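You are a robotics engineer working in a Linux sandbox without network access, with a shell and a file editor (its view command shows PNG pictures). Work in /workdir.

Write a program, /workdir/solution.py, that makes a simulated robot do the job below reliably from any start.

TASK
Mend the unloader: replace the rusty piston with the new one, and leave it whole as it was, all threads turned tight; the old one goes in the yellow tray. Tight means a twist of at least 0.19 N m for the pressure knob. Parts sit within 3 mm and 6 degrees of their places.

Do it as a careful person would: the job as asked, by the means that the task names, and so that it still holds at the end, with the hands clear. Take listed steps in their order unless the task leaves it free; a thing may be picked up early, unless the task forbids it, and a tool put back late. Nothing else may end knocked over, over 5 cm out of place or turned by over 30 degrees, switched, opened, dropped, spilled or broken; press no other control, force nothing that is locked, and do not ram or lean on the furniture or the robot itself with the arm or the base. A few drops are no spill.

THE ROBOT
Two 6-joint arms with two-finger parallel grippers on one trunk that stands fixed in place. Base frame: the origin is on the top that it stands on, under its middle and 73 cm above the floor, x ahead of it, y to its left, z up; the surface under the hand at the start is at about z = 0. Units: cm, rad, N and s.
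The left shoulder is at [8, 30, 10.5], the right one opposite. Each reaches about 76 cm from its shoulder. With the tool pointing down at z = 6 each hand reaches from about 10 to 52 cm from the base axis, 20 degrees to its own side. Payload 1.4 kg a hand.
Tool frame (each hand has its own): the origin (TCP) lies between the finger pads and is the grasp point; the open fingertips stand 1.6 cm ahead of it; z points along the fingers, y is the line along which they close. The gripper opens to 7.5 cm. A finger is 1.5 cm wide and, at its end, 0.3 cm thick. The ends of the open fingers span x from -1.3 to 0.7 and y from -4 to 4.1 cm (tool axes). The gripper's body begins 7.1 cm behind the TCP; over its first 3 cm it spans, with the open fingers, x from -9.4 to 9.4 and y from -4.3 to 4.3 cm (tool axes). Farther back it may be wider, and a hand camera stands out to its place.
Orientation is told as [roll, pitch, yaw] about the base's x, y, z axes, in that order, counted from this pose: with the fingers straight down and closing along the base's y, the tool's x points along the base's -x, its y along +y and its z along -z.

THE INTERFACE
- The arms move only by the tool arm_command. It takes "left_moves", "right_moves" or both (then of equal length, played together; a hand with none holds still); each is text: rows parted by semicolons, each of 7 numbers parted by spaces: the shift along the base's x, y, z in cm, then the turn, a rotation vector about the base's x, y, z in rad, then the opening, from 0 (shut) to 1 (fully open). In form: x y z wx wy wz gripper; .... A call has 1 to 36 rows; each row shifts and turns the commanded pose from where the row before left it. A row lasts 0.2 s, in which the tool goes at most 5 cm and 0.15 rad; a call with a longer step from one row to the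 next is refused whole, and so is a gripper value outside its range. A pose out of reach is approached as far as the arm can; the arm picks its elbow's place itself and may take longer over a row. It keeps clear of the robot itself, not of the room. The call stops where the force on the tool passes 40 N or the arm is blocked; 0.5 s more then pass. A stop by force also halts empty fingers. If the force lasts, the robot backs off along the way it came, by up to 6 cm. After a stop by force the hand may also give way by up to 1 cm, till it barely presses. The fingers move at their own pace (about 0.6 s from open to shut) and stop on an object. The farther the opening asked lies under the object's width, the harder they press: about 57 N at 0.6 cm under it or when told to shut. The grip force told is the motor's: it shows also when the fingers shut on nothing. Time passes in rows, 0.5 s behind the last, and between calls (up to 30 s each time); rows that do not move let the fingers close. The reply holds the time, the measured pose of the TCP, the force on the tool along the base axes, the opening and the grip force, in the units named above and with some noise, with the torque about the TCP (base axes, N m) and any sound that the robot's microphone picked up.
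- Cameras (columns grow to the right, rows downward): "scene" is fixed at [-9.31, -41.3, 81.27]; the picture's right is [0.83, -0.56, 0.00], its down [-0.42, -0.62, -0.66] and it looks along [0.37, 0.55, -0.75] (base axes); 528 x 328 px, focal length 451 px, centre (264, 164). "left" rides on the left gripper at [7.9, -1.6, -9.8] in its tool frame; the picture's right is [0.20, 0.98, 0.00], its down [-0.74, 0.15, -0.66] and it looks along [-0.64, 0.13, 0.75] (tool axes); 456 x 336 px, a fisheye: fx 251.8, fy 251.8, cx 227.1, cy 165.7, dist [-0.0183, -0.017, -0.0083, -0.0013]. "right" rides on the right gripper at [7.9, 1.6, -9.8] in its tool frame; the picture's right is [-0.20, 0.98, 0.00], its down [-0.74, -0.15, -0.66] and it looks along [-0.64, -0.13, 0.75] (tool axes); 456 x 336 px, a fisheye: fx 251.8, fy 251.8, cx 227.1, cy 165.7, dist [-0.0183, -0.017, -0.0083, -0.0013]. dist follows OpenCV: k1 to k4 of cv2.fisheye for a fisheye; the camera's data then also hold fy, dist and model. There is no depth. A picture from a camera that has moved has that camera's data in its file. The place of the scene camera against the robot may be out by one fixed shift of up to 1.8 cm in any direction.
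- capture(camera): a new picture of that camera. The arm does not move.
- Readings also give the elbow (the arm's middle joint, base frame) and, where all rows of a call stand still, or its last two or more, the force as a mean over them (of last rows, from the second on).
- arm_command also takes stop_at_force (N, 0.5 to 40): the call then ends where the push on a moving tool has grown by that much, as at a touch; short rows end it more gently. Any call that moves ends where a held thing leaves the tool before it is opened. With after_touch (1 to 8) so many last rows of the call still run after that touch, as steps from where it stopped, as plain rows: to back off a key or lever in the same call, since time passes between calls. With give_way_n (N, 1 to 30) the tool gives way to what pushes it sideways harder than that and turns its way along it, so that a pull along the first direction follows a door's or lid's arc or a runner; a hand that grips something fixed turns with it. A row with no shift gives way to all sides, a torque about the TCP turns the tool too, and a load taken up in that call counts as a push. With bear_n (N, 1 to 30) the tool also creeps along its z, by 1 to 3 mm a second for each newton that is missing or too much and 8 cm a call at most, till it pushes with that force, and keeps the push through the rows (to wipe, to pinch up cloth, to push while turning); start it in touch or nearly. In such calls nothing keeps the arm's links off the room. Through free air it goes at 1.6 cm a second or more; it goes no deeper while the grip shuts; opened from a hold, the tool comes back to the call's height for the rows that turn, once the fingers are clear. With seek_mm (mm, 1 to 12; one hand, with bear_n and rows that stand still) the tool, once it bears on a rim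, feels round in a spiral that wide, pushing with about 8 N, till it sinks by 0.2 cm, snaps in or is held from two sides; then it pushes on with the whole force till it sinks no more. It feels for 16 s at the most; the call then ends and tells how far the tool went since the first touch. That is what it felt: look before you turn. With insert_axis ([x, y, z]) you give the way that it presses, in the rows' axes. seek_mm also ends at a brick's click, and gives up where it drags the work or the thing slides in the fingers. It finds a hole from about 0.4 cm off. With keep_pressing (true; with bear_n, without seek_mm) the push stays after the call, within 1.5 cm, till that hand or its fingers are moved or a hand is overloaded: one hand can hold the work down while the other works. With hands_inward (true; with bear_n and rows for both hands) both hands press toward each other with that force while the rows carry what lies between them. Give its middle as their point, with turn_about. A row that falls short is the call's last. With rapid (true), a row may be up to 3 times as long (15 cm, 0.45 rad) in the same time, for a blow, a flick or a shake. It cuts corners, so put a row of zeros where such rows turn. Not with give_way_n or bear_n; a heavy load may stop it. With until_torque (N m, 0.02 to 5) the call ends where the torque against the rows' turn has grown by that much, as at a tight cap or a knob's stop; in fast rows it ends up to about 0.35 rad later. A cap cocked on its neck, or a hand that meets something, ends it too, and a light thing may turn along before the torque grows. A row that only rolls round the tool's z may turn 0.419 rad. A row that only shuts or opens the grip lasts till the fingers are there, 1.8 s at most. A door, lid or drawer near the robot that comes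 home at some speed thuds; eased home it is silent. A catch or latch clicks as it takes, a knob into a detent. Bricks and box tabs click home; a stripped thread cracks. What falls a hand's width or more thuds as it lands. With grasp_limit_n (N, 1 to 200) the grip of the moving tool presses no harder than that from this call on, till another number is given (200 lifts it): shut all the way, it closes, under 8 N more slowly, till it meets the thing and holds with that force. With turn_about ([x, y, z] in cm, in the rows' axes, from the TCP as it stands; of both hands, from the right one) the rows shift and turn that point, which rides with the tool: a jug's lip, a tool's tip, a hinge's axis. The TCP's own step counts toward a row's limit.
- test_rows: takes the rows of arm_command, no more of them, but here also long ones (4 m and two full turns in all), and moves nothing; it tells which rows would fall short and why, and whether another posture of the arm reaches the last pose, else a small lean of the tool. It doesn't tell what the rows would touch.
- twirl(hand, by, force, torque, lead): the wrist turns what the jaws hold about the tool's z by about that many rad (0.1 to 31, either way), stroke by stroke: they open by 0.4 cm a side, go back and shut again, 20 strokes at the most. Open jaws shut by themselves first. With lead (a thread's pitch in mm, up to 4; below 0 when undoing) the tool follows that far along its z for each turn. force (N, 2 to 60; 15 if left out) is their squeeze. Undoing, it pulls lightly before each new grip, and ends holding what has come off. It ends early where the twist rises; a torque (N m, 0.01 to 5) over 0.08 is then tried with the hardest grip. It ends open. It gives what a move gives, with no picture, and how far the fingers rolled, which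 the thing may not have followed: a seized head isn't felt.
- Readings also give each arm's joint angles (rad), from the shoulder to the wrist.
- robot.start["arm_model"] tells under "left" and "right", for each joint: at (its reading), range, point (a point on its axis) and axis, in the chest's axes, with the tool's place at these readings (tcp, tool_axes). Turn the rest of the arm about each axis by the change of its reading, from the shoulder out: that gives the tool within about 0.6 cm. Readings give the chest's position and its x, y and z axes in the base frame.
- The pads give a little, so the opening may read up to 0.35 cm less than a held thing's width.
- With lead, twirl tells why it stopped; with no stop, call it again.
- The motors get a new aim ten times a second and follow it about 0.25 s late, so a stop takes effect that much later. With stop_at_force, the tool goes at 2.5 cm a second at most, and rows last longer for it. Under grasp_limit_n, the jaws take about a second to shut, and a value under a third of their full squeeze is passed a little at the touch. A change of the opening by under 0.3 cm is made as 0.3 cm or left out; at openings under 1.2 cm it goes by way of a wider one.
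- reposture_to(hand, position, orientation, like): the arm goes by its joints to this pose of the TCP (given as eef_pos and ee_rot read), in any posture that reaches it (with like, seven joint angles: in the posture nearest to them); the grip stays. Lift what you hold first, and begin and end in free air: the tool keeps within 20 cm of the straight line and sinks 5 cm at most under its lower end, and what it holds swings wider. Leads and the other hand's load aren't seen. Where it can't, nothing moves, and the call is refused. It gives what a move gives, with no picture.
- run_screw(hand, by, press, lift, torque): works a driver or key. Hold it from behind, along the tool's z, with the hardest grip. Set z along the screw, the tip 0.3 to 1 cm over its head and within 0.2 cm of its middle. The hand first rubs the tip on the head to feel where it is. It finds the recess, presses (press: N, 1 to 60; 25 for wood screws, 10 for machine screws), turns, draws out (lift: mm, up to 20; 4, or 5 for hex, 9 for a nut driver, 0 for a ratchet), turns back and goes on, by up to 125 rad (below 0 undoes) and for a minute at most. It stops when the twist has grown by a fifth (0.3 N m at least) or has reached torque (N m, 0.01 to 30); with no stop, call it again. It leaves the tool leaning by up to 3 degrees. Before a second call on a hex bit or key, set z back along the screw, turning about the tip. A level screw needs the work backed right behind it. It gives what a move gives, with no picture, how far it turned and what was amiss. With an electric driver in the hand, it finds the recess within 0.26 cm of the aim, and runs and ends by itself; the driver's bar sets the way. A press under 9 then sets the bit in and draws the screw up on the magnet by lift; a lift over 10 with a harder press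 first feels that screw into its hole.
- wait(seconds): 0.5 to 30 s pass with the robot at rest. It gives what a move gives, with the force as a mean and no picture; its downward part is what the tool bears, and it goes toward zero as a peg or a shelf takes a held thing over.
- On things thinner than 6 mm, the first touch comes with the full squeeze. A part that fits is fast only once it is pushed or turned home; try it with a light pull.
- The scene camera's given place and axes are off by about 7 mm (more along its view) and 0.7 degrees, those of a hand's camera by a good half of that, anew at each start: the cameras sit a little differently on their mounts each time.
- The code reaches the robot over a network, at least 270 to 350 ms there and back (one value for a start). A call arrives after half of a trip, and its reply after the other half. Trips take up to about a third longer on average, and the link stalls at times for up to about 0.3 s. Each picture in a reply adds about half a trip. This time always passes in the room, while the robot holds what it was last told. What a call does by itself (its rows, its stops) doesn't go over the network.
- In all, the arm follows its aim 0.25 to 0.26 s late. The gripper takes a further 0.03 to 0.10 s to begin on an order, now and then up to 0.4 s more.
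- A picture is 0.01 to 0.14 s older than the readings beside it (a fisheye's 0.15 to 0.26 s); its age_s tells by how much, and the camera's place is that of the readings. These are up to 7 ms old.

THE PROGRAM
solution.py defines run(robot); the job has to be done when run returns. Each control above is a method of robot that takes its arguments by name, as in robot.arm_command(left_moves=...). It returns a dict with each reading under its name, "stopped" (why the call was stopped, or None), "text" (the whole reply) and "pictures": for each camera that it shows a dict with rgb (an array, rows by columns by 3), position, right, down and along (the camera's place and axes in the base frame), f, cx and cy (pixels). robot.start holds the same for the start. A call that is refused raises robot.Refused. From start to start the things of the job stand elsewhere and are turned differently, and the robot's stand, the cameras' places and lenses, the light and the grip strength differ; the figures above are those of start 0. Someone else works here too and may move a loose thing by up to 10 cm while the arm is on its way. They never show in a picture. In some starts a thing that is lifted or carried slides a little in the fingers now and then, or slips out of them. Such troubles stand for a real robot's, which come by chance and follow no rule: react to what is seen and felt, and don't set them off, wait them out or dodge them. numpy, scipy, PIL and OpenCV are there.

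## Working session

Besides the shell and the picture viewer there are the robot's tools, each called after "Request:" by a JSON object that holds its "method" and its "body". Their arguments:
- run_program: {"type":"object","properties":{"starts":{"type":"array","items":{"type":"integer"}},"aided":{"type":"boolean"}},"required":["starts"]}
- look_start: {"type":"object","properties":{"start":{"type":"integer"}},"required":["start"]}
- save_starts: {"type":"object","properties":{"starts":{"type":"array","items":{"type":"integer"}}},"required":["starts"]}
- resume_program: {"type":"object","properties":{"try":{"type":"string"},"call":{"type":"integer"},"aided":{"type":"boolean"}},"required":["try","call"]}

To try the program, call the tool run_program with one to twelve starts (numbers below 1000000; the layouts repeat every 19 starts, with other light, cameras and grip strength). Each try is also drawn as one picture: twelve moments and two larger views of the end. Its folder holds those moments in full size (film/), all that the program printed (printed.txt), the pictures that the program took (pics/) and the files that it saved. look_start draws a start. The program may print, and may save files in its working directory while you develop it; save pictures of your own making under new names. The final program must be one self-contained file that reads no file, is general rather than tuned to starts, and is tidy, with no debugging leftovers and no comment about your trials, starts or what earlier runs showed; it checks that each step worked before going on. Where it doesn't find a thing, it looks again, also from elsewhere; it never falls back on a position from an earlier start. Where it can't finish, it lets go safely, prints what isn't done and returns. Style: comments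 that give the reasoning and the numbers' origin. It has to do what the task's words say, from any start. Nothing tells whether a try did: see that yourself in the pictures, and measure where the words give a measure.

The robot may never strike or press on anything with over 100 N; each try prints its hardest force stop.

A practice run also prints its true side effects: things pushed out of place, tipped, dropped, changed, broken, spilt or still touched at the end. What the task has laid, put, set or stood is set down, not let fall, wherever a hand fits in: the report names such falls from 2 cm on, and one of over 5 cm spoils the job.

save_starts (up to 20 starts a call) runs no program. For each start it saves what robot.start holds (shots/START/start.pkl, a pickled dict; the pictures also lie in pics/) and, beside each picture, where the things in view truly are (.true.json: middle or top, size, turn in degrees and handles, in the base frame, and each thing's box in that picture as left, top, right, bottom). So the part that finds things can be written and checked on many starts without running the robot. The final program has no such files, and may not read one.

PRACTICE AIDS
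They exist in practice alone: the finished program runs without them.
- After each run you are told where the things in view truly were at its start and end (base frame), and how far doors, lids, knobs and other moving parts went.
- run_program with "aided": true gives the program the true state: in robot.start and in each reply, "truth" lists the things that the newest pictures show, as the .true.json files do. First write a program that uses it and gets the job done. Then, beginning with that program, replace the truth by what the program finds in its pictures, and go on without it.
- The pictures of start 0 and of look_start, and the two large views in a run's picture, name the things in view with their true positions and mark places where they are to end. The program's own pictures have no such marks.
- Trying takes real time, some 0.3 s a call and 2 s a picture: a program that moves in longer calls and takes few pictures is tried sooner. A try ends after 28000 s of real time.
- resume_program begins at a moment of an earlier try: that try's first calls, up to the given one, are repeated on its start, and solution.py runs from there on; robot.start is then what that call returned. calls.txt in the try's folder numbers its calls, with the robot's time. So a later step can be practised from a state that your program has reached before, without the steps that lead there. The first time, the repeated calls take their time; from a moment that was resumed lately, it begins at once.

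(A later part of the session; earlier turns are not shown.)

```bash
cd /workdir && cat src/30_find.py src/40_arm.py
```

```text
# ------------------------------------------------------------------------ finding things

DISC_TOP = KNOB_SEAT + DISC_HEIGHT


def plate_outline(valve, eye):
    """The dark foot plate's edge and its four bright washers."""
    outlines = []
    for across, along in ((0, 1), (1, 0)):
        for side in (1, -1):
            outward = side * valve.axes[:, across]
            # The far edge shows by its top, the near one by its bottom.
            z = PLATE_TOP if (eye - valve.foot) @ outward < PLATE_HALF[across] else 0.0
            points = (at(valve.foot, z) + PLATE_HALF[across] * outward
                      + span(PLATE_HALF[along] - 0.3, 0.36)[:, None] * valve.axes[:, along])
            outlines.append(outline_of(
                points, squared_to_sight(points, valve.axes[:, along], outward, eye), DARK))
    for corner in grid([1, -1], [1, -1], [1]):
        centre = valve.foot + valve.axes @ (corner * WASHER_AT)
        outlines.append(circle_outline(centre, UP, WASHER_RADIUS, BRIGHT, eye, 8))
    return joined(outlines)


def visible(view, outline, solids):
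    return kept(outline, view.sees(outline.points, solids))


def is_red(redness, greenness, brightness):
    """The knob's red, as against the orange of the tray's shaded wall."""
    return (redness > 0.55 * brightness + 0.2) & (greenness < -redness)


def red_discs(view):
    """Places of red spots on black that are as large as the disc of a screwed-on knob would be there."""
    red = is_red(*view.layers[[RED, GREEN, BRIGHT]])
    _, _, stats, centres = cv2.connectedComponentsWithStats(red.astype(np.uint8))
    discs, ring = [], heading(np.arange(16) * np.pi / 8)
    for area, centre in zip(stats[1:, cv2.CC_STAT_AREA], centres[1:]):
        top = view.on_level(centre, DISC_TOP)
        expected = cv2.contourArea(np.float32(view.project(top + DISC_RADIUS * ring))) + 1
        if area > 15 and 0.55 < area / expected < 1.9 and np.median(view.value(BRIGHT, top + 1.7 * ring)) < 0.7:
            discs.append(top)
    return discs


def find_valve(view, knob):
    """The valve with its knob on, anywhere within the arms' reach, or None.

    It is a red disc over brass ports on a dark plate. The leaflet's printed valves are flat,
    so their ports and plates are not where a sight line expects them.
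    """
    best, best_score = None, 0.55
    shifts = grid(span(1.6, 0.2), span(1.6, 0.2))  # a camera that is 6 degrees off sees the plate 1 cm off
    for top, yaw in product(red_discs(view), span(np.pi / 2, 0.035)):
        valve, solids = Valve(at(top, 0.0), yaw), [knob.placed(at(top, KNOB_SEAT))]
        outline = visible(view, plate_outline(valve, view.eye), valve.solids() + solids)
        outline = kept(outline, outline.layers == DARK)
        if not (8 < top[0] < 50 and abs(top[1]) < 30) or len(outline.points) < 25:
            continue
        scores = contrast(view, outline, view.project(outline.points + shifts[:, None]), view.edges(outline)[1], 1.5)
        ports = valve.foot + shifts[np.argmax(scores)] + grid([-0.5, 0.5], span(3.6, 0.6), [2.0]) @ valve.axes.T
        ports = ports[view.sees(ports, solids)]
        brass = view.value(YELLOW, ports) > 0.4 * view.value(BRIGHT, ports)
        if scores.max() > best_score and brass.sum() > 0.5 * len(brass):
            best, best_score = valve, scores.max()
    return best


def move_camera(view, pivot, shift, spin):
    """Move the camera so that a thing that seemed shifted and turned about a pivot no longer does."""
    view.eye = pivot + spin.T @ (view.eye - pivot - shift)
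    view.axes = spin.T @ view.axes


def anchor_on_knob(view, valve):
    """Shift a camera that is some cm off till the knob's disc is in its place. True if that was seen."""
    top = at(valve.foot, DISC_TOP)
    discs = [disc for disc in red_discs(view) if apart(disc, top) < 6]
    if discs:
        move_camera(view, top, min(discs, key=lambda disc: apart(disc, top)) - top, np.eye(3))
    return bool(discs)


def swing_onto_plate(view, valve, solids):
    """Turn an anchored camera about the disc till the plate is about in its place. True if that shows."""
    top, outline = at(valve.foot, DISC_TOP), visible(view, plate_outline(valve, view.eye), solids)
    if len(outline.points) < 30:
        return False
    # The robot's data allow 6 degrees (0.1 rad); the valve's yaw is only rough so far.
    spins = np.array([turn(vector) for vector in grid(span(0.12, 0.015), span(0.12, 0.015), span(0.16, 0.02))])
    rows = view.project((outline.points - top) @ spins.transpose(0, 2, 1) + top)
    scores = contrast(view, outline, rows, view.edges(outline)[1], 2.0)
    move_camera(view, top, np.zeros(3), spins[np.argmax(scores)])
    return True


def sight_valve(view, valve, solids, sigma, with_disc=False):
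    """Correct the view's camera on the valve. Gives the last fit's information, or None."""
    pivot = at(valve.foot, NECK_TOP)
    outline = visible(view, plate_outline(valve, view.eye), solids)
    if len(outline.points) < 30:
        return None
    if with_disc:
        disc = circle_outline(at(valve.foot, DISC_TOP), UP, DISC_RADIUS, RED, view.eye, 36)
        outline = joined([outline, visible(view, disc, ())])
    fit = fit_outline(view, outline, pivot, np.repeat(sigma, 3), reaches=(5, 4, 3, 2, 2))
    if fit.share < 0.65:
        return None
    move_camera(view, pivot, fit.shift, fit.turn)
    return fit.information


def part_outline(part, solid, eye, step=0.22):
    """The silhouette of a part, and the marks on its top if that faces the camera."""
    across = np.cross(solid.axis, np.cross(eye - solid.foot, solid.axis))
    facing = unit(across)
    outlines = []
    for radius, low, high in solid.sections:
        for end in (low, high):
            rim = circle_outline(solid.foot + end * solid.axis, solid.axis, radius, part.layer,
                                 eye, 2 * round(np.pi * radius / step))
            # Out of the cylinder is away from its middle, also where a rim is seen edge-on.
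            away = rim.points - solid.foot - (low + high) / 2 * solid.axis
            outlines.append(rim._replace(outward=rim.outward * np.sign((rim.outward * away).sum(1))[:, None]))
        cosine = radius / max(length(across), radius)
        for side in (1, -1):
            spoke = cosine * facing + side * np.sqrt(1 - cosine ** 2) * np.cross(solid.axis, facing)
            heights = np.arange(low + step / 2, high, step)[:, None]
            outlines.append(outline_of(solid.foot + heights * solid.axis + radius * spoke, spoke, part.layer))
    outline = joined(outlines)
    outlines = [kept(outline, ~solid.crosses(eye, outline.points + 0.04 * outline.outward, beyond=True))]
    if part.band and solid.tilt > 0.5:  # the light falls on it otherwise, but its ring shows well
        radius, low, high = part.band
        spokes = heading(span(1.3, step / 3)) @ [facing, np.cross(solid.axis, facing), solid.axis]
        for end, outward in ((low, -solid.axis), (high, solid.axis)):
            points = solid.foot + end * solid.axis + radius * spokes
            normals = squared_to_sight(points, np.cross(solid.axis, spokes), outward, eye)
            outlines.append(outline_of(points, normals, GREEN))
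        return joined(outlines)
    for radius, height, layer in part.marks:
        centre = solid.foot + height * solid.axis
        mark = circle_outline(centre, solid.axis, radius, layer, eye, 2 * round(np.pi * radius / step))
        proud = mark.points + 0.02 * (unit(mark.points - centre) + (1 if height else -1) * solid.axis)
        outlines.append(kept(mark, ~solid.crosses(eye, proud)))
    return joined(outlines)


def fit_part(view, part, solid, sigma, axes=np.eye(3), solids=(), reaches=(4, 3, 2, 2)):
    """The part moved onto its edges in the picture."""
    fit = fit_outline(view, visible(view, part_outline(part, solid, view.eye), solids),
                      solid.middle, sigma, axes, reaches)
    return part.about(solid.middle + fit.shift, fit.turn @ solid.axis)


# ----------------------------------------------------------------------------- the arms

NEAR_FOOT = 20.0  # nearer to its foot an arm may be in its own hand's way
TRANSIT = 7.0  # nothing travels lower, since the knob (6 cm) may have been moved into the way

# Where the hand's tip is (the TCP, or the foot of the part that it holds), how far the
# hand is turned from pointing away from its shoulder, and its tilt as a rotation vector.
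Pose = namedtuple("Pose", "point spin tilt", defaults=[np.zeros(3)])
# A camera pose that the valve gave, how well it is known, and the joint angles read with it.
Sighting = namedtuple("Sighting", "eye axes whitening angles")


def lifted(pose, by):
    return pose._replace(point=pose.point + by * UP)


class Arm:
    """One arm: its model, the model's calibration, and its moves in true coordinates."""

    def __init__(self, robot, side):
        self.robot, self.side = robot, side
        model = robot.start["arm_model"][side]
        chest = np.array(robot.start["chest position"])
        self.joints = [n for n, (low, high) in enumerate(model["range"]) if high > low]
        self.home, self.limits, points, axes = (
            np.array(model[key], float)[self.joints] for key in ("at", "range", "point", "axis"))
        self.limits[2, 0] = 0.62  # an elbow bent so far leaves a cm of reach for sag and friction
        self.pivots, self.hinges = points + chest, unit(axes)
        self.home_tool = (model["tcp"] + chest,
                          Rotation.from_matrix(np.transpose(model["tool_axes"])).as_matrix())
        self.base = self.pivots[0]

        self.other = None
        self.out = False  # only one arm is over the bench; the other keeps to its rest pose
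        self.barred = []  # poses that the hand has failed to get to
        self.uncalibrate()
        self.empty()
        self.take_readings(robot.start)
        self.aim = self.read  # the commanded pose, in the readings' terms
        self.trim = np.zeros(6)  # how far it has to lie off the wanted pose, for sag and friction
        self.grip = self.opening

        picture, (position, axes) = robot.start["pictures"][side], self.read
        self.told_mount = ((picture["position"] - position) @ axes, axes.T @ picture_axes(picture))
        self.mount, self.first_view = self.told_mount, View(picture)

    # --- model

    def forward(self, angles):
        """The tool's position and axes at these joint angles, and the Jacobian."""
        spin, shift, hinges, pivots = np.eye(3), np.zeros(3), [], []
        for hinge, pivot, angle in zip(self.hinges, self.pivots, angles - self.home):
            hinges.append(spin @ hinge)
            pivots.append(spin @ pivot + shift)
            spin = spin @ turn(hinge * angle)
            shift = pivots[-1] - spin @ pivot
        position = spin @ self.home_tool[0] + shift
        jacobian = np.hstack([np.cross(hinges, position - pivots), hinges]).T
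        return position, spin @ self.home_tool[1], jacobian

    def inverse(self, position, axes):
        """The joint angles for a tool pose, and whether they reach it."""
        angles = self.home.copy()
        for joint, angle in ((0, self.bearing(position)), (5, self.spin_of(position, axes))):
            angles[joint] += angle * np.sign(self.hinges[joint][2])
        for _ in range(25):
            now, now_axes, jacobian = self.forward(angles)
            error = np.r_[position - now, turn_of(axes @ now_axes.T)]
            if length(error[:3]) < 1e-3 and length(error[3:]) < 1e-4:
                return angles, True
            step = np.linalg.lstsq(jacobian, error, rcond=None)[0]
            angles += step * min(1, 0.5 / abs(step).max())
        return angles, False

    def bearing(self, point):
        return direction(point - self.base)

    def spin_of(self, point, axes):
        return wrapped(direction(np.cross(axes[:, 1], UP) - axes[:, 0]) - self.bearing(point))

    def tool(self, read=None):
        """The tool's true position and axes, now or at an earlier reading."""
        position, axes, _ = self.forward(self.inverse(*(read or self.read))[0] + self.offsets)
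        return position + self.shift, axes

    def as_read(self, position, axes):
        """What the readings show when the tool truly is at this pose."""
        return self.forward(self.inverse(position - self.shift, axes)[0] - self.offsets)[:2]

    def uncalibrate(self):
        self.offsets, self.shift = np.zeros(6), np.zeros(3)  # the errors of the readings
        self.sightings = []

    @property
    def calibrated(self):
        return len(self.sightings) >= 3  # from three sides, each of the nine errors shows

    def calibrate(self, valve):
        """Find the joint offsets and the shift that explain all sightings of the valve."""
        pivot = at(valve.foot, NECK_TOP)
        # The wrist's joints carry the error of several degrees that the robot's data tell of.
        # The first joint also takes up the error in the valve's yaw.
        sigma = np.r_[np.radians([3.0, 0.5, 0.5, 4.0, 2.5, 2.5]), 4.0, 4.0, 4.0]

        def misses(scaled):
            errors, rows = scaled * sigma, [scaled]
            for sighting in self.sightings:
                position, axes, _ = self.forward(sighting.angles + errors[:6])
                spin = axes @ self.mount[1] @ sighting.axes.T
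                seems = position + errors[6:] + axes @ self.mount[0] + spin @ (pivot - sighting.eye)
                rows.append(sighting.whitening @ np.r_[seems - pivot, turn_of(spin)])
            return np.concatenate(rows)

        result = least_squares(misses, np.r_[self.offsets, self.shift] / sigma, loss="soft_l1", f_scale=2.0)
        self.offsets, self.shift = np.split(result.x * sigma, [6])

    def rebase(self, valve):
        """The valve as this arm's readings place it, which beats the first picture's guess.

        So the valve takes over the turn and the level shift that the calibration gave the arm.
        """
        way, yaw = valve.foot - self.tool()[0], -self.offsets[0] * self.hinges[0][2]
        self.offsets[0] = 0.0
        self.shift += at(self.read[0] - self.tool()[0], 0.0)
        return Valve(at(self.read[0] + turn(yaw * UP) @ way, 0.0), valve.yaw + yaw)

    def note_sighting(self, view, information):
        # Play in the joints leaves about 0.6 mm and 0.15 degrees that no offset explains.
        spread = np.linalg.inv(information + 1e-3 * np.eye(6)) + np.diag(np.repeat([0.06, 0.003], 3) ** 2)
        whitening = np.linalg.cholesky(np.linalg.inv(spread)).T
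        self.sightings.append(Sighting(view.eye, view.axes, whitening, self.inverse(*self.read)[0]))

    # --- poses of the tip

    def empty(self):
        self.load, self.pitch, self.tip = None, 0.0, np.zeros(3)

    def hold(self, part, load):
        """Note the Solid in the fingers (tool axes).

        Poses now tell where its underside is, and count as untilted at the pitch for setting it down.
        """
        self.load, self.pitch = load, landing(part, load)[0]
        self.tip = load.middle + load.extent(downward(self.pitch)) * downward(self.pitch)

    def tool_at(self, pose):
        axes = (turn(pose.tilt) @ turn((self.bearing(pose.point) + pose.spin) * UP)
                @ TOOL_DOWN @ turn(-self.pitch * Y))
        return pose.point - axes @ self.tip, axes

    def pose(self):
        position, axes = self.tool()
        point, axes = position + axes @ self.tip, axes @ turn(self.pitch * Y)
        tilt = unit(np.cross(axes[:, 2], UP)) * np.arccos(np.clip(-axes[2, 2], -1, 1))
        return Pose(point, self.spin_of(point, turn(-tilt) @ axes), tilt)

    def slack(self, pose):
        """How far the joints stay from their limits at a pose (below 0: out of reach)."""
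        position, axes = self.tool_at(pose)
        angles, reached = self.inverse(position - self.shift, axes)
        angles -= self.offsets
        return min((angles - self.limits[:, 0]).min(), (self.limits[:, 1] - angles).min()) if reached else -0.15

    def leaned(self, pose, most):
        """The pose with the outward lean that it needs to be reached, or None beyond the most.

        The wrist cannot point the fingers straight down high above the bench or far out.
        """
        lean = 0.0
        while lean <= most:
            tried = pose._replace(tilt=pose.tilt + lean * np.cross(heading(self.bearing(pose.point)), UP))
            lacking = 0.035 - self.slack(tried)
            if lacking <= 0:
                return tried
            lean += np.clip(0.7 * lacking, 0.008, 0.1)
        return None

    def path(self, start, end, step=2.5, lean=0.8, angle=0.13):
        """Poses, one for each row, along a line that bends only round the arm's foot; None if out of reach."""
        swing = end.spin + self.bearing(end.point) - start.spin - self.bearing(start.point)
        count = int(np.ceil(max(length(end.point - start.point) / step, 1,
                                np.hypot(swing, length(end.tilt - start.tilt)) / angle)))
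        poses = []
        least = min(apart(start.point, self.base), apart(end.point, self.base), NEAR_FOOT)
        for share in np.arange(1, count + 1) / count:
            point, spin, tilt = (a + share * (b - a) for a, b in zip(start, end))
            point += max(least - apart(point, self.base), 0.0) * heading(self.bearing(point))
            poses.append(self.leaned(Pose(point, spin, tilt), lean))
            if poses[-1] is None:
                return None
        return poses

    def skin(self, pose, opening=None, slide=0.0):
        """Points on the hand and on what it holds, at a pose; also where that is if it slides down so far."""
        position, axes = self.tool_at(pose)
        points = position + hand_points(self.opening if opening is None else opening) @ axes.T
        if self.load is None:
            return points
        load = self.load.from_axes(position, axes).skin()
        return np.vstack([points, load, load - slide * UP])

    @property
    def slide(self):
        """How far the load may slide down in the fingers and still be held: about half its height."""
        return 0.0 if self.load is None else self.load.extent(downward(self.pitch))

    def held(self):
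        """The Solid in the fingers, in the base frame."""
        return self.load.from_axes(*self.tool())

    # --- commands

    def take_readings(self, reply):
        def reading(name):
            return np.array(reply[f"{self.side}_{name}"], float)

        self.read = reading("eef_pos"), Rotation.from_euler("xyz", reading("ee_rot")).as_matrix() @ TOOL_DOWN
        self.opening, self.twist = float(reading("opening")), reading("wrist_torque")[2]

    def moves(self, rows):
        return {f"{self.side}_moves": ";".join(
            " ".join(f"{number:.5f}" for number in [*row, self.grip / FULL_OPENING]) for row in rows)}

    def steps_to(self, poses):
        """The shifts and turns that take the command through poses, and the command then."""
        steps, aim = [], self.aim
        for pose in poses:
            position, axes = self.as_read(*self.tool_at(pose))
            before, aim = aim, (position + self.trim[:3], turn(self.trim[3:]) @ axes)
            steps.append(np.r_[aim[0] - before[0], turn_of(aim[1] @ before[1].T)])
        return steps, aim

    def permits(self, pose):
        """Whether the hand can come down to a pose without meeting the robot itself; the robot knows."""
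        if any(apart(pose.point, bar.point) < 2.0 and abs(pose.spin - bar.spin) < 0.2 for bar in self.barred):
            return False
        over = lifted(pose, max(TRANSIT + FINGERTIP - pose.point[2], 0.0))
        legs = [self.path(self.pose(), over, step=8.0, angle=0.5), self.path(over, pose, step=4.0)]
        if None in legs:
            return False
        answer = self.robot.test_rows(**self.moves(self.steps_to(chain(*legs))[0]))["text"]
        return ("robot's body" if self.other.out else "would meet") not in answer  # that one will make way

    def send(self, rows, **options):
        """Play rows of shifts and turns. False if they were stopped or fell short."""
        for first in range(0, len(rows), 36):
            reply = self.robot.arm_command(**self.moves(rows[first:first + 36]), **options)
            self.take_readings(reply)
            whole = not reply["stopped"] and "out of reach" not in reply["text"]
            if not whole:
                self.aim = self.read  # the robot has done the same
            if self.load is not None and (self.opening < 0.5 or "left the tool" in reply["text"]):
                place = self.held().middle
                self.empty()
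                raise Lost("has slipped out of the fingers", place)
            if not whole:
                return False
        return True

    def follow(self, poses, **options):
        """Move through the poses, a row for each unless that would be too long."""
        rows, longest = [], np.array([4.5, 0.4 if options.get("rapid") else 0.145])
        steps, self.aim = self.steps_to(poses)
        for step in steps:
            count = 1 + int(max(length(step.reshape(2, 3)) / longest))
            rows += [step / count] * count
        return self.send(rows, **options)

    def error(self, pose):
        """The shift and the turn that the hand lacks to a pose."""
        now, (position, axes) = self.tool(), self.tool_at(pose)
        return np.r_[position - now[0], turn_of(axes @ now[1].T)]

    def settle(self, pose, within, tries=5):
        """Trim the command until the tip is so near the pose; sticking joints need some tries."""
        for _ in range(tries):
            miss = self.pose().point - pose.point
            error = self.error(pose)
            if length(miss[:2]) < within and abs(miss[2]) < 1.3 * within and length(error[3:]) < 0.015:
                return
            unexplained = error - self.steps_to([pose])[0][0]
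            self.trim = np.clip(self.trim + unexplained, *np.outer([-1, 1], np.repeat([1.5, 0.06], 3)))
            self.follow([pose])

    def set_grip(self, opening, expected=None):
        self.grip = opening
        for _ in range(2):  # the fingers are sometimes late
            self.send([np.zeros(6)])
            if abs(self.opening - (expected or opening)) < 0.22:
                return True
        return False

    def look(self):
        """A picture, placed by the calibrated model: the camera's told place is cm off."""
        picture = self.robot.capture(camera=self.side)["pictures"][self.side]
        return self.placed(View(picture, self.mount, self.opening), self.tool())

    def view_from(self, pose):
        """A View that serves to tell what the camera would see from a pose."""
        view = self.placed(copy(self.first_view), self.tool_at(pose))
        view.opening = FULL_OPENING
        return view

    def placed(self, view, tool):
        view.mount = self.mount
        view.eye, view.axes = tool[0] + tool[1] @ self.mount[0], tool[1] @ self.mount[1]
        return view
```

```bash
cd /workdir && cat src/50_bench.py src/55_plan.py; cat harness.py build.py
```

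```text
# ---------------------------------------------------------------------------- the bench

LEAFLET_SLOPE = 0.42  # how far its face leans back for each cm of height, at the least
OWN_HALF_WIDTH = 25.0  # the tape lines lie so far from the valve; beyond them is other work
NEIGHBOUR_HEIGHT, NEIGHBOUR_LEAFLETS = 7.5, 18.0  # its tallest thing; its leaflets' x from the valve
TRUNK = Solid(((6.0, 0.0, 10.0), (3.5, 10.0, 90.0)), np.zeros(3), UP)
ARM_FEET = [Solid(((4.0, 0.0, 12.0),), foot, UP) for foot in grid([6.0], [30.0, -30.0])]
ARM_PLATE_HALF = (3.7, 10.2)

PLAIN = 1.45  # so many times a part's least contrast is more than anything else on the bench has
IN_VALVE = 0.4  # the contrast from which a part counts as seen in the valve

Tray = namedtuple("Tray", "centre yaw")
Edge = namedtuple("Edge", "point normal")  # the leaflet's foot; the normal points into it


def box_distance(points, centre, yaw, half, top):
    local = (points - at(centre, 0.0)) @ turn(yaw * UP)
    out = np.concatenate([abs(local[..., :2]) - half, local[..., 2:] - top], -1)
    return length(np.maximum(out, 0)) + np.minimum(out.max(-1), 0)


class Bench:
    """What stands on the bench, as far as it has been seen."""

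    def __init__(self, valve, parts):
        self.valve, self.parts, self.tray = valve, parts, None
        # Until it is seen, the leaflet counts as standing as near as leaves room to work.
        self.leaflet = Edge(valve.foot + 7.0 * X, X)

    def solids(self, without=None):
        return self.valve.solids() + [part.solid for part in self.parts
                                      if part.solid is not None and part is not without]

    def room(self, places):
        """How far places lie inside this job's part of the bench."""
        level = places * [1, 1, 0]
        gaps = [box_distance(level, column.foot, 0.0, ARM_PLATE_HALF, 9.0) for column in ARM_FEET]
        return np.min(gaps + [(self.leaflet.point - places) @ self.leaflet.normal, places[..., 0] - 2.0,
                              OWN_HALF_WIDTH + 2.0 - abs(places[..., 1] - self.valve.foot[1]),
                              TRUNK.distance(level + 5 * UP)], 0)

    def to_tray(self, points):
        """How far points lie outside the tray's outline, as seen from above (below 0: inside)."""
        if self.tray is None:
            return np.full(points.shape[:-1], np.inf)
        return box_distance(points, *self.tray, TRAY_HALF, 100.0)

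    def to_tray_wall(self, points):
        """The wall slopes in by about 0.6 cm."""
        return np.maximum(abs(self.to_tray(points) + 0.3) - 0.3, points[..., 2] - TRAY_RIM)

    def to_plate(self, points):
        return box_distance(points, self.valve.foot, self.valve.yaw, PLATE_HALF, 1.0)

    def floor(self, places):
        """The points on which things stand at these places."""
        level = places * [1, 1, 0]
        return level + np.where(self.to_tray(level) < 0, TRAY_FLOOR, 0.0)[..., None] * UP

    def clearance(self, points, without=None):
        """The least distance from the points to anything but the bench top."""
        inside = OWN_HALF_WIDTH + 1.0 - abs(points[:, 1] - self.valve.foot[1])
        leaflet = LEAFLET_SLOPE * points[:, 2] + np.where(
            inside > 0, (self.leaflet.point - points) @ self.leaflet.normal,
            self.valve.foot[0] + NEIGHBOUR_LEAFLETS - points[:, 0])
        neighbours = np.maximum(inside, points[:, 2] - NEIGHBOUR_HEIGHT)
        gaps = [solid.distance(points) for solid in self.solids(without) + [TRUNK, *ARM_FEET]]
        return np.min(gaps + [0.9 * leaflet, neighbours, self.to_tray_wall(points), self.to_plate(points)])

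    def places(self, step):
        """A grid over this job's part of the bench."""
        places = self.valve.foot + grid(span(36.0, step), span(OWN_HALF_WIDTH, step))
        return places[self.room(places) > 0]

    def colour(self, view):
        """Scale the view's layers to the bench top, where enough of it shows."""
        places = self.places(1.5)
        places = places[(self.to_tray(places) > 1) & (self.to_plate(places) > 1)]
        balance(view, places[view.sees(places, self.solids())])
        return view


def balance(view, places):
    if len(places) > 20:
        columns, rows = view.project(places).astype(int).T
        view.set_colours(np.median(view.rgb[rows, columns], 0))


def find_leaflet(views, bench):
    """The straight line beyond the valve where grey bench turns into white paper, or None."""
    best, best_score = None, 12.0
    for yaw in span(0.24, 0.03):
        normal = heading(yaw)
        feet = bench.valve.foot + np.arange(5.0, 28.0, 0.2)[:, None] * X
        points = feet[:, None] + span(15.0, 1.0)[:, None] * np.cross(UP, normal)
        scores = np.zeros(len(feet))
        for view in views:
            before, beyond = (view.value(BRIGHT, points + gap * normal) for gap in (-0.6, 0.5))
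            paper = (before < 1.35) & (view.value(YELLOW, points + 0.5 * normal) < 0.45 * beyond)
            scores += (np.clip((beyond - before) / 0.4, -1, 1) * paper * view.sees(points)).sum(1)
        if scores.max() > best_score:
            best, best_score = Edge(feet[np.argmax(scores)], normal), scores.max()
    return best


def find_tray(views, bench):
    """The rectangle of the tray's size that covers the most yellow and the least bare bench."""
    step = 0.4
    xs, ys = np.arange(0.0, 60.0, step), bench.valve.foot[1] + span(OWN_HALF_WIDTH + 6, step)
    # At half its height the tray's near and far side overhang its outline alike.
    points = grid(xs, ys, [TRAY_RIM / 2]).reshape(len(xs), len(ys), 3)
    votes = np.zeros(points.shape[:2])
    for view in views:
        bright, yellowness, redness = (view.value(layer, points) for layer in (BRIGHT, YELLOW, RED))
        yellow = (yellowness > 0.55 * bright) & (bright > 0.4) & (view.value(GREEN, points) > 0)
        bare = (abs(yellowness) + abs(redness) < 0.2) & (abs(bright - 1) < 0.35)
        votes += (1.0 * yellow - bare) * view.sees(points, bench.solids()) * (bench.room(points) > -3)
    votes = np.clip(votes, -1, 1).astype(np.float32)
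    # The tape lines and the valve's brass cannot fill a third of the rectangle.
    best, best_score = None, 0.35
    window = grid(span(9.2, step), span(9.2, step))
    for yaw in np.arange(0, np.pi, 0.07):
        shape = box_distance(window, np.zeros(3), yaw, np.add(TRAY_HALF, 0.3), 1.0) < 0
        shape = shape.reshape(round(np.sqrt(len(window))), -1) / shape.sum()
        scores = cv2.filter2D(votes, -1, shape, borderType=cv2.BORDER_CONSTANT)
        if scores.max() > best_score:
            best, best_score = Tray(at(points.reshape(-1, 3)[np.argmax(scores)], 0.0), yaw), scores.max()
    if best is not None and bench.tray is not None:
        # Where only a part of it shows, the known place is the better one as long as it fits.
        if votes[box_distance(points, *bench.tray, np.add(TRAY_HALF, 0.3), 9.0) < 0].mean() > best_score - 0.05:
            return bench.tray
    return best


def free_pixels(view, bench, part, solids):
    """A mask of the pixels that show neither the hand nor another known thing."""
    columns, rows = (np.arange(1.0, size, 3.0) for size in view.size)
    places, over = (view.on_level(grid(columns, rows)[:, :2], z) for z in (0.0, TRAY_RIM))
    free = (view.sees(places, bench.solids(without=part) + [TRUNK, *ARM_FEET, *solids], margin=0.4)
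            & (bench.room(places) > 0.4) & (bench.to_plate(places) > 0.4))
    tray_floor = np.maximum(bench.to_tray(places), bench.to_tray(over)) < -1.0
    free, tray_floor = (cv2.resize(np.float32(mask.reshape(len(columns), -1).T), tuple(view.size),
                                   interpolation=cv2.INTER_NEAREST) for mask in (free, tray_floor))
    if part.layer == STEEL:  # any edge counts for steel, so those of the tray's rim, tape and brass must go
        yellow = np.uint8(view.layers[YELLOW] > 0.4 * view.layers[BRIGHT] + 0.1)
        free *= 1 - cv2.dilate(cv2.erode(yellow, np.ones((2, 2))), np.ones((7, 7))) * (1 - tray_floor)
    return free


def colours_agree(view, part, solid):
    """Whether a match has the part's tint, and a red disc at its near end just if the part has one there."""
    inside = (solid.skin() + solid.middle) / 2
    tint = np.median(view.value(BLUE, inside) / (view.value(BRIGHT, inside) + 0.02))
    if abs(np.clip(tint, -0.7, 0.7) - part.tint) > 0.35:
        return False
    side = np.sign((view.eye - solid.middle) @ solid.axis)
    end = solid.middle + side * part.height / 2 * solid.axis
    shows = side * unit(view.eye - end) @ solid.axis > 0.25 and view.sees(end[None])[0]
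    if not shows or RED not in [layer for _, _, layer in part.marks]:
        return True
    return is_red(*(view.value(layer, end) for layer in (RED, GREEN, BRIGHT))) == (side > 0)


def resting(part, tilt, yaw, place):
    """The part as it stands or lies on a point, with its middle over it."""
    solid = part.about(place, np.cos(tilt) * UP + np.sin(tilt) * heading(yaw))
    return part.placed(solid.foot + solid.extent(-UP) * UP, solid.axis)


def matches(view, part, bench, near, radius, attitudes, free):
    """The part's best contrast and Solid for each attitude and each tile of the bench round a place."""
    tiles = near + grid(*[3.0 * span(np.ceil(radius / 3.0 - 0.5), 1.0)] * 2)
    for tile in bench.floor(tiles[(apart(tiles, near) < radius + 1.0) & (bench.room(tiles) > -1.0)]):
        pixel = length(tile - view.eye) / view.focal[0]  # its width in cm there
        if pixel > 0.14 or not view.sees(tile + grid([-1, 1], [-1, 1], [0.0, part.height])).any():
            continue
        shifts = grid(*[span(1.5, 1.8 * pixel)] * 2)
        for tilt, yaw in attitudes:
            solid = resting(part, tilt, yaw, tile)
            outline = part_outline(part, solid, view.eye, step=0.3)
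            pixels, normals = view.edges(outline)
            # Within a tile each point moves in the picture along a nearly straight line.
            slopes = np.array([view.project(outline.points + way / 2) - view.project(outline.points - way / 2)
                               for way in (X, Y)])
            scores = contrast(view, outline, pixels + np.tensordot(shifts[:, :2], slopes, 1), normals, 1.3, free)
            if scores.max() > 0.6 * part.sure:
                yield scores.max(), part.placed(solid.foot + shifts[np.argmax(scores)], solid.axis)


def find_part(view, part, bench, near, radius, fallen=True, likely=UP, solids=()):
    """The part on the bench within a radius of a place: its contrast and its Solid (or None).

    With fallen it may also lie or stand on its head; any but the likely axis has to fit better.
    """
    free = free_pixels(view, bench, part, solids)
    best = part.sure, None
    for tilt in (0.0, *part.tilts)[:None if fallen else 1]:
        yaws = np.arange(28) * np.pi / 14 if tilt % np.pi else [0.0]
        found = sorted(matches(view, part, bench, near, radius, [(tilt, yaw) for yaw in yaws], free),
                       key=lambda match: -match[0])
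        for solid in islice((solid for _, solid in found if colours_agree(view, part, solid)), 5):
            yaw_doubt = 0.15 if tilt % np.pi else 1e-3
            solid = fit_part(view, part, solid, [0.3, 0.3, 0.15, 1e-3, 1e-3, yaw_doubt], reaches=(3, 2, 2))
            if part.reversible and solid.axis @ likely < -0.5:
                solid = part.about(solid.middle, -solid.axis)
            outline = part_outline(part, solid, view.eye)
            score = contrast_in_place(view, outline, free)
            if part.band and tilt:
                # Shadows have edges too, but no green ring. The ring looks alike from both ends,
                # so the steel has to tell where the stem lies.
                ring, steel = (contrast_in_place(view, kept(outline, outline.layers == layer), free)
                               for layer in (GREEN, STEEL))
                score = (score + steel) / 2 * min(2 * ring, 1.0)
            score *= 1.0 if solid.axis @ likely > 0.95 else 0.9 if tilt < np.pi else 0.8
            if score > best[0]:
                best = score, solid
    return best


def find_in_valve(view, part, bench, solids=()):
    """The part where it sits in the valve, or on top of what is in there: its contrast and Solid."""
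    solids, foot = bench.solids(without=part) + list(solids), bench.valve.foot
    best = 0.0, None
    for z in np.arange(part.seat - 0.8, part.clear + 0.3, 0.2):
        solid = part.placed(at(foot, z))
        outline = part_outline(part, solid, view.eye)
        outline = kept(outline, view.sees(outline.points, solids, margin=-0.1))
        if len(outline.points) < 15:
            continue
        play = np.clip(0.3 * (z - part.seat), 0.08, 0.6)  # the higher it is, the less it is guided
        outline, shift = shifted_onto_edges(view, outline, grid(*[span(play, 0.08)] * 2), 1.3)
        score = contrast_in_place(view, outline) * (1 - 0.3 * length(shift))
        if score > best[0]:
            best = score, part.placed(solid.foot + shift)
    return best


def find_load(view, part, solid, tool_axes):
    """A held part as the picture shows it. It stays square to the pads, but may have slid down."""
    def fitted(start, doubt):
        fit = fit_part(view, part, start, [0.2, 0.03, doubt, 0.003, 0.01, 0.003], tool_axes, reaches=(5, 3, 2, 1.5))
        return sharpness(view, visible(view, part_outline(part, fit, view.eye), ())), fit

    # Along the sight line a shift hardly shows, so the search runs along the way down only.
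    outline = visible(view, part_outline(part, solid, view.eye), ())
    if len(outline.points) < 10:
        return solid
    _, shift = shifted_onto_edges(view, outline, np.arange(-0.6 * part.height, 1.2, 0.08)[:, None] * UP, 1.3)
    firm, slid = fitted(solid, 0.1), fitted(part.placed(solid.foot + shift, solid.axis), 0.2)
    return slid[1] if slid[0] > 1.1 * firm[0] else firm[1]


def sharpness(view, outline):
    """How strong the edges are that lie right on an outline."""
    pixels, normals = view.edges(outline)
    offsets, strength = strongest_edges(view, outline.layers, pixels, normals, 2)
    return np.mean(np.tanh(np.maximum(strength, 0) / 0.1) / (1 + (offsets / 0.7) ** 2))


# ----------------------------------------------------------------------------- planning

SPINS = span(1.8, 0.15)  # the wrist rolls 2.06 either way
LEANS = (0.3, 0.5, 0.7, -0.3, -0.45, -0.57)  # beyond these the camera or the heels are lower than the fingertips
SKEWS = (0.4, -0.4, 0.8, -0.8, np.pi / 2)  # the shutting fingers turn a part square, or take it by its ends

# The way that the hand points, its pitch, and how far it is open before it shuts.
Grasp = namedtuple("Grasp", "arm yaw pitch opening")


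def raised(arm, pose, height):
    """The pose moved up or down till the lowest point of hand and load is at a height."""
    return lifted(pose, height - arm.skin(pose)[:, 2].min())


def route(bench, arm, goal):
    """Up, across and down to the goal, as low as is clear of everything; or None."""
< truncated lines 280-345 >
...   set the part down again with less than the most tilt.
    """
    bare = copy(arm)
    bare.empty()
    yaws = arm.bearing(solid.middle) + SPINS
    if abs(solid.axis[2]) < 0.99:
        yaws = direction(solid.axis) + np.r_[skews, np.add(skews, np.pi)]
    for spare in (SPARE, SPARE / 2, SPARE / 4):
        grasps, poses = [], []
        for yaw, pitch in product(yaws, pitches):
            half_width = max(solid.extent(heading(yaw + side)) for side in (np.pi / 2, -np.pi / 2))
            grasp = Grasp(arm, yaw, pitch, 2 * (half_width + spare))
            pose = grasp_pose(grasp, part, solid)
            if (pose is not None and grasp.opening < FULL_OPENING
                    and landing(part, solid.in_axes(*bare.tool_at(pose)))[1] < most_tilt):
                grasps.append(grasp)
                poses.append(pose)
        if (n := best_pose(bench, bare, poses, part, [grasp.opening for grasp in grasps])) is not None:
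            return grasps[n]
    return None


def plan_grasp(bench, arms, part, solid, direct=False):
    """The grasp that best helps to get a part upright into the first of the arms, or None.

    A standing part is taken from above: by that arm, or by the other to pass it on; beyond
    their reach, with a lean. A fallen one is taken with a lean towards its top, so that the
    opposite lean stands it up; failing that in any way, to lay it down at a better spot.
    With direct, only the first of these ways counts.
    """
    level = [0.0]
    if solid.tilt < 0.1:
        ways, arms = [(level, level, 0.1), (LEANS, level, 0.1)], arms[:1] if direct else arms
    else:
        ways = [(LEANS, level, solid.tilt - 0.3), *product((level, LEANS), (level, SKEWS), [np.inf])]
        arms = sorted(arms, key=lambda arm: apart(arm.base, solid.middle))
    return next(filter(None, (best_grasp(bench, arm, part, solid, *way)
                              for way in ways[:1 if direct else None] for arm in arms)), None)


def landed(arm, part, pose):
    """The Solid that the load will be when it has been let go at a pose."""
    return resting(part, landing(part, arm.load)[1], direction(arm.tool_at(pose)[1] @ arm.load.axis), pose.point)


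def parking_pose(bench, arm, part, arms):
    """Where to set the load down: clear of all else, near the valve, and fit for the next grasp."""
    lies = landing(part, arm.load)[1] % np.pi > 0
    spots = bench.places(3.0 if lies else 1.5)
    gaps = [bench.room(spots) - 4.5, bench.to_tray(spots) - 3.0, bench.to_plate(spots) - 3.5,
            apart(spots, bench.valve.foot) - 8.0]
    # Over a fallen part a hand will have to lean, which takes up some 12 cm.
    gap = np.min(gaps + [apart(spots, other.solid.middle) - (5.0 if other.solid.tilt < 0.1 else 12.0)
                         for other in bench.parts if other.solid], 0)
    # An arm works best from 20 to 38 cm from its foot.
    strain = sum(np.maximum(abs(apart(spots, user.base) - 29.0) - 9.0, 0) for user in {arm, arms[0]})
    order = np.argsort(0.2 * apart(spots, bench.valve.foot) + 0.25 * strain - np.minimum(gap, 6.0 if lies else 2.5))
    # It may come to rest a cm off and, if it lies, a little askew; at best the next grasp allows for that.
    misses = [(0 * X, 0.0), (X, 0.2), (-X, -0.2), (Y, -0.2), (-Y, 0.2)]
    for allowed, spot in product((misses, misses[:1]), spots[order[gap[order] > 0]][:60]):
        poses = [Pose(spot, spin) for spin in SPINS]
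        for n in ranked(bench, arm, poses, part, part.opening):
            solids = (landed(arm, part, Pose(spot + shift, SPINS[n] + skew)) for shift, skew in allowed)
            if all(plan_grasp(bench, arms, part, solid, direct=True) for solid in solids):
                if arm.permits(poses[n]):
                    return poses[n]
            elif not lies:  # another spin would leave it just the same
                break
    return None


def tray_pose(bench, arm, part):
    """Where to set the load down in the tray, as near its middle as the arm reaches; or None."""
    offsets = grid(span(2.0, 1.0), span(3.5, 1.75), [TRAY_FLOOR]) @ turn(bench.tray.yaw * UP).T
    for lean, offset in product((0.0, 0.3), offsets[np.argsort(length(offsets))]):
        poses = [arm.leaned(Pose(bench.tray.centre + offset, spin), lean) for spin in SPINS]
        if (n := best_pose(bench, arm, poses, part, part.opening)) is not None:
            return poses[n]
    return None


def viewpoints(bench, arms, places):
    """Poses from which a hand's camera looks over the bench: arm, pose and which places show well."""
    for arm, place, spin in product(arms, bench.places(6.0), (0.0, 1.3, -1.3)):
        pose = arm.leaned(Pose(at(place, 12.0), spin), 0.6) if NEAR_FOOT < apart(place, arm.base) < 50 else None
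        if pose is not None and bench.clearance(arm.skin(pose, FULL_OPENING)) > 1.5:
            view = arm.view_from(pose)
            # At 28 cm a pixel is 1.1 mm, a tenth of the piston's stem.
            yield arm, pose, view.sees(places + UP, bench.solids(), 1.0) & (length(places - view.eye) < 28)

# ======================= practice harness (never part of the final file) =======================
import pickle as _pk, contextlib as _cl, traceback as _tb, time as _tm, json as _js
np.set_printoptions(suppress=True,precision=2,linewidth=200)
_NAMES={'knob':'pressure knob','spring':'blue spring','guide':'piston guide','rusty piston':'rusty piston','new piston':'new piston'}
class _H: log=[]; truth={}; seen={}; job=None; t=0; valve=None; views=[]; n=0
class _Proxy:
    def __init__(s,r,replay=None):
        s.r=r; s.Refused=getattr(r,'Refused',Exception); s.replay=replay or []; s.start=s.replay.pop(0)[2] if replay else r.start
        _H.log.append(('start',{},s.start)); s.note(s.start)
    def note(s,o):
        if o.get('truth') is not None and o.get('pictures'):
            _H.seen={t['name']:t for t in o['truth'] if not(t['name']=='leaflet' and abs(t['centre'][1])>25)}; _H.truth.update(_H.seen)
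            if _H.valve is None and 'pressure knob' in _H.seen: _H.valve=at(_H.seen['pressure knob']['centre'],0)
    def __getattr__(s,name):
        def call(**kw):
            o=s.replay.pop(0)[2] if s.replay else getattr(s.r,name)(**kw)
            _H.n+=1; _H.log.append((name,kw,o)); s.note(o); _H.t=o.get('time',_H.t)
            if name=='arm_command':
                k='left' if 'left_moves' in kw else 'right'; rows=kw[k+'_moves'].split(';')
                a=_H.job and [a for a in _H.job.arms if a.side==k][0]
                extra=[x for x in o if 'out of reach' in x or 'sound' in x or 'heard' in x or 'microphone' in x]
                print(f'   #{_H.n} t{o["time"]} {k[0]} n{len(rows)} {o[k+"_eef_pos"]} {o[k+"_ee_rot"]} F{o[k+"_force"]} Tz{o[k+"_wrist_torque"][2]} op{o[k+"_opening"]}',('!! '+str(o['stopped'])) if o['stopped'] else '',('!! '+str([(x,o[x]) for x in extra])) if extra else '')
            return o
        return call
def _to_world(p): return np.array(p,float)-_H.valve+_H.job.bench.valve.foot
def _true(part,seen=True):
    t=(_H.seen if seen else _H.truth).get(_NAMES[part.name])
    return None if t is None else (_to_world(t['centre']),t['tilt'])
_HH={'new piston':2.2,'rusty piston':2.2,'spring':1.6,'guide':1.05,'knob':3.}
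def _mid(p,s): return s.foot+_HH[p.name]*s.axis
def _wrap(cls,name,after=None):
    f=getattr(cls,name)
    def g(*a,**k):
        nm=' '.join(getattr(x,'name',getattr(x,'side',x)) for x in a[1:] if isinstance(x,(Part,Arm,str)))
        if after is None: print(f'> {name} {nm} #{_H.n} t{_H.t}')
        r=f(*a,**k)
        if after: after(r,*a)
        return r
    setattr(cls,name,g)
def _after_look(v,job,*a):
    v.index=_H.n; arm=a[0] if a else None
    _H.views.append(dict(n=_H.n,eye=v.eye.copy(),axes=v.axes.copy(),mount=v.mount,opening=v.opening,side=arm and arm.side,tool=arm and arm.tool(),
        load=arm and arm.load and (arm.load.sections,arm.load.foot,arm.load.axis),
        parts=[(p.name,p.place,p.solid and (p.solid.foot,p.solid.axis)) for p in job.parts],
        bench=job.bench and dict(valve=(job.bench.valve.foot,job.bench.valve.yaw),tray=job.bench.tray and tuple(job.bench.tray),leaflet=tuple(job.bench.leaflet))))
    if arm is not None and arm.load is not None and _H.valve is not None:
        p=[p for p in job.parts if p.place=='hand'][0]; t=_true(p)
        if t: print(f'  HELD {p.name} #{_H.n} true-believed (tool axes)',(t[0]-_mid(p,arm.held()))@arm.tool()[1],'tilt',t[1],'believed',round(np.degrees(arm.held().tilt),1))
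def _after_valve(v,job,arm):
    d=_H.views[-1]; print('  VALVEFIX',v.eye-d['eye']); d['eye']=v.eye.copy(); d['tool']=arm.tool()
def _after_cal(r,job,arm): print('  CAL',arm.side,len(arm.sightings),'of',len(r),'dq',np.degrees(arm.offsets),'shift',arm.shift,'mount',arm.mount[0]-arm.told_mount[0])
def _after_survey(r,job):
    b=job.bench; print('  BENCH valve',b.valve.foot,round(b.valve.yaw,2),'main',job.main.side,'leaflet',b.leaflet.point,b.leaflet.normal,'tray',b.tray and (b.tray.centre,round(np.degrees(b.tray.yaw))))
    if _H.valve is not None:
        L=_H.truth.get('leaflet'); T=_H.truth.get('scrap')
        if L: n=heading(np.radians(L['yaw']+90)); print('  LEAFLET err',round((b.leaflet.point-(_to_world(L['centre'])-9.65*n))@n,1),L['yaw']+90,round(np.degrees(np.arcsin(b.leaflet.normal[1]))))
        if T and b.tray: print('  TRAY err',(b.tray.centre-_to_world(T['top']))[:2],(np.degrees(b.tray.yaw)-T['yaw']+90)%180-90)
for _n in 'bring take_from_valve take_from_bench park scrap insert unscrew screw_on lower_in wiggle survey rest recover locate locate_tray withdraw make_room restore'.split(): _wrap(Job,_n)
def _after_resight(r,job,view,part,*a):
    t=_true(part) if _H.valve is not None else None
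    print('  PART',part.name,f'#{_H.n}',(t[0]-_mid(part,part.solid)) if t else '[0 0 0] unseen','tilt',t and t[1],'believed',round(np.degrees(part.solid.tilt)),'same' if r is True or r is np.True_ else 'CHANGED','at',part.solid.middle)
def _after_locate(r,job,part,*a):
    if r: _after_resight(True,job,None,part)
_wrap(Job,'resight',_after_resight); _wrap(Job,'locate',_after_locate)
_wrap(Job,'look',_after_look); _wrap(Job,'scene',_after_look); _wrap(Job,'look_at_valve',_after_valve); _wrap(Job,'calibrate',_after_cal); _wrap(Job,'survey',_after_survey)
def _log(name,fmt):
    f=globals()[name]
    def g(*a,**k):
        r=f(*a,**k); m=fmt(r,*a,**k)
        if m: print('  '+m)
        return r
    globals()[name]=g
_log('plan_grasp',lambda r,b,arms,p,s,direct=False: None if direct else f'GRASP {p.name} '+('None' if r is None else f'{r.arm.side} spin {wrapped(r.yaw-r.arm.bearing(s.middle)):.2f} pitch {r.pitch} op {r.opening:.1f}'))
_log('parking_pose',lambda r,b,arm,p,arms: f'SPOT {p.name} {r and (r.point,round(r.spin,2))} pitch {arm.pitch:.2f}')
_log('find_load',lambda r,v,p,s,ax: length(r.middle-s.middle)>.33 and f'SLID {p.name} #{_H.n} {(r.middle-s.middle)@ax}')
_log('find_in_valve',lambda r,v,p,b,*a: f'INVALVE {p.name} #{_H.n} {r[0]:.2f} {r[1] and r[1].foot-b.valve.foot}')
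_log('find_part',lambda r,v,p,b,near,radius,**k: (r[1] is not None or 'fallen' not in k) and f'FOUND {p.name} #{_H.n} r{radius} {r[0]:.2f} {r[1] and (r[1].middle,round(np.degrees(r[1].tilt)))}')
# deliberate drops: drop=<part>:<goal>:<tilt>
_travel=Job.travel
import os as _os
_START=int(_os.getcwd().split('start')[-1]) if 'start' in _os.getcwd() else -1
for _m in list(MODE):
    if _m.startswith(f'{_START}:'): MODE+=['drop='+x for x in _m.split(':',1)[1].split(',')]
def _t(job,arm,goal):
    _travel(job,arm,goal)
    for m in list(MODE):
        if m.startswith('drop=') and arm.load is not None:
            name,g,tilt=m[5:].split(':'); part,goal_=job.steps[0]
            if part.name.split()[0]==name and g==goal_:
                MODE.remove(m); print('  DROP',m); rng=np.random.default_rng(_H.n); pose=arm.pose()
                if float(tilt):
                    if g=='valve': pose=pose._replace(point=pose.point+7*unit(at(arm.base,0)-at(pose.point,0))); job.straight(arm,pose,2.5)
                    for _ in range(30):
                        yaw=rng.uniform(-1.6,1.6); p=Pose(at(pose.point,5 if g=='valve' else 4),yaw,-float(tilt)*rng.choice([-1,1])*heading(arm.bearing(pose.point)+yaw+np.pi/2))
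                        if arm.slack(p)>.05 and job.bench.clearance(arm.skin(p,7))>.8 and route(job.bench,arm,p): _travel(job,arm,p); break
                place=arm.held().middle; arm.empty(); arm.set_grip(part.opening); raise Lost("was dropped on purpose",place)
Job.travel=_t
# let go on the move: RANDOM=<n> picks n of the 8 steps
_RNG=np.random.default_rng(_START+1000); _WHEN=set()
for _m in MODE:
    if _m.startswith('RANDOM='): _WHEN=set(_RNG.choice(8,int(_m[7:]),replace=False)+1)
def _t2(job,arm,goal):
    if arm.load is None or len(job.steps) not in _WHEN or arm.other.out: return _t(job,arm,goal)
    poses=route(job.bench,arm,goal)
    if poses is None: return _t(job,arm,goal)
    _WHEN.discard(len(job.steps)); part=[p for p in job.parts if p.place=='hand'][0]
    k=int(_RNG.integers(0,len(poses))); print('  DROP moving',part.name,job.steps[0][1],k,'of',len(poses))
    load=arm.load; moves=arm.moves
    def opened(rows):
        key=f'{arm.side}_moves'; return {key:';'.join(' '.join(f'{x:.5f}' for x in [*r,(part.width+1.0)/7.5 if i>=min(k,len(rows)-1) else 0]) for i,r in enumerate(rows))}
    arm.moves=opened
    steps,aim=arm.steps_to(poses[:k+2])
    try: arm.follow(poses[:k+2][:36])
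    finally: del arm.moves
    place=arm.held().middle; arm.empty(); arm.set_grip(part.width+1.0); raise Lost("was dropped on purpose",place)
Job.travel=_t2
_bring=Job.bring
def _b(job,part,goal):
    _bring(job,part,goal)
    m=f'drop={part.name.split()[0]}:steal:0'
    if goal=='valve' and m in MODE:
        MODE.remove(m); print('  DROP',m); seated=part.solid; _bring(job,part,'bench'); part.place,part.solid='valve',seated
Job.bring=_b
_init=Job.__init__
def _i(s,r): _H.job=None; _init(s,r); _H.job=s
Job.__init__=_i
_run=run
def run(robot):
    replay=None
    for m in MODE:
        if m.startswith('replay='): f,n=m[7:].split(':'); replay=_pk.load(open(f'/workdir/{f}/log.pkl','rb'))['log'][:int(n)+1]
    with open('out.txt','w',buffering=1) as h, _cl.redirect_stdout(h):
        t0=_tm.process_time()
        try: _run(_Proxy(robot,replay)); print('END')
        except Exception: print('CRASH',_tb.format_exc())
        finally:
            print('cpu',round(_tm.process_time()-t0),'t',_H.t,'calls',_H.n)
            _pk.dump(dict(log=_H.log,views=_H.views,valve=_H.valve),open('log.pkl','wb'))
    print([l.strip()[:150] for l in open('out.txt') if not l.startswith((' ','>'))][-3:])
import glob,sys
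src=''.join(open(f).read() for f in sorted(glob.glob('/workdir/src/*.py')))
open('/workdir/sol.py','w').write(src)
if len(sys.argv)>1:
    if sys.argv[1]=='final': open('/workdir/solution.py','w').write(src)
    else: open('/workdir/solution.py','w').write(src+f'\nMODE={sys.argv[1:]!r}\n'+open('/workdir/harness.py').read())
```

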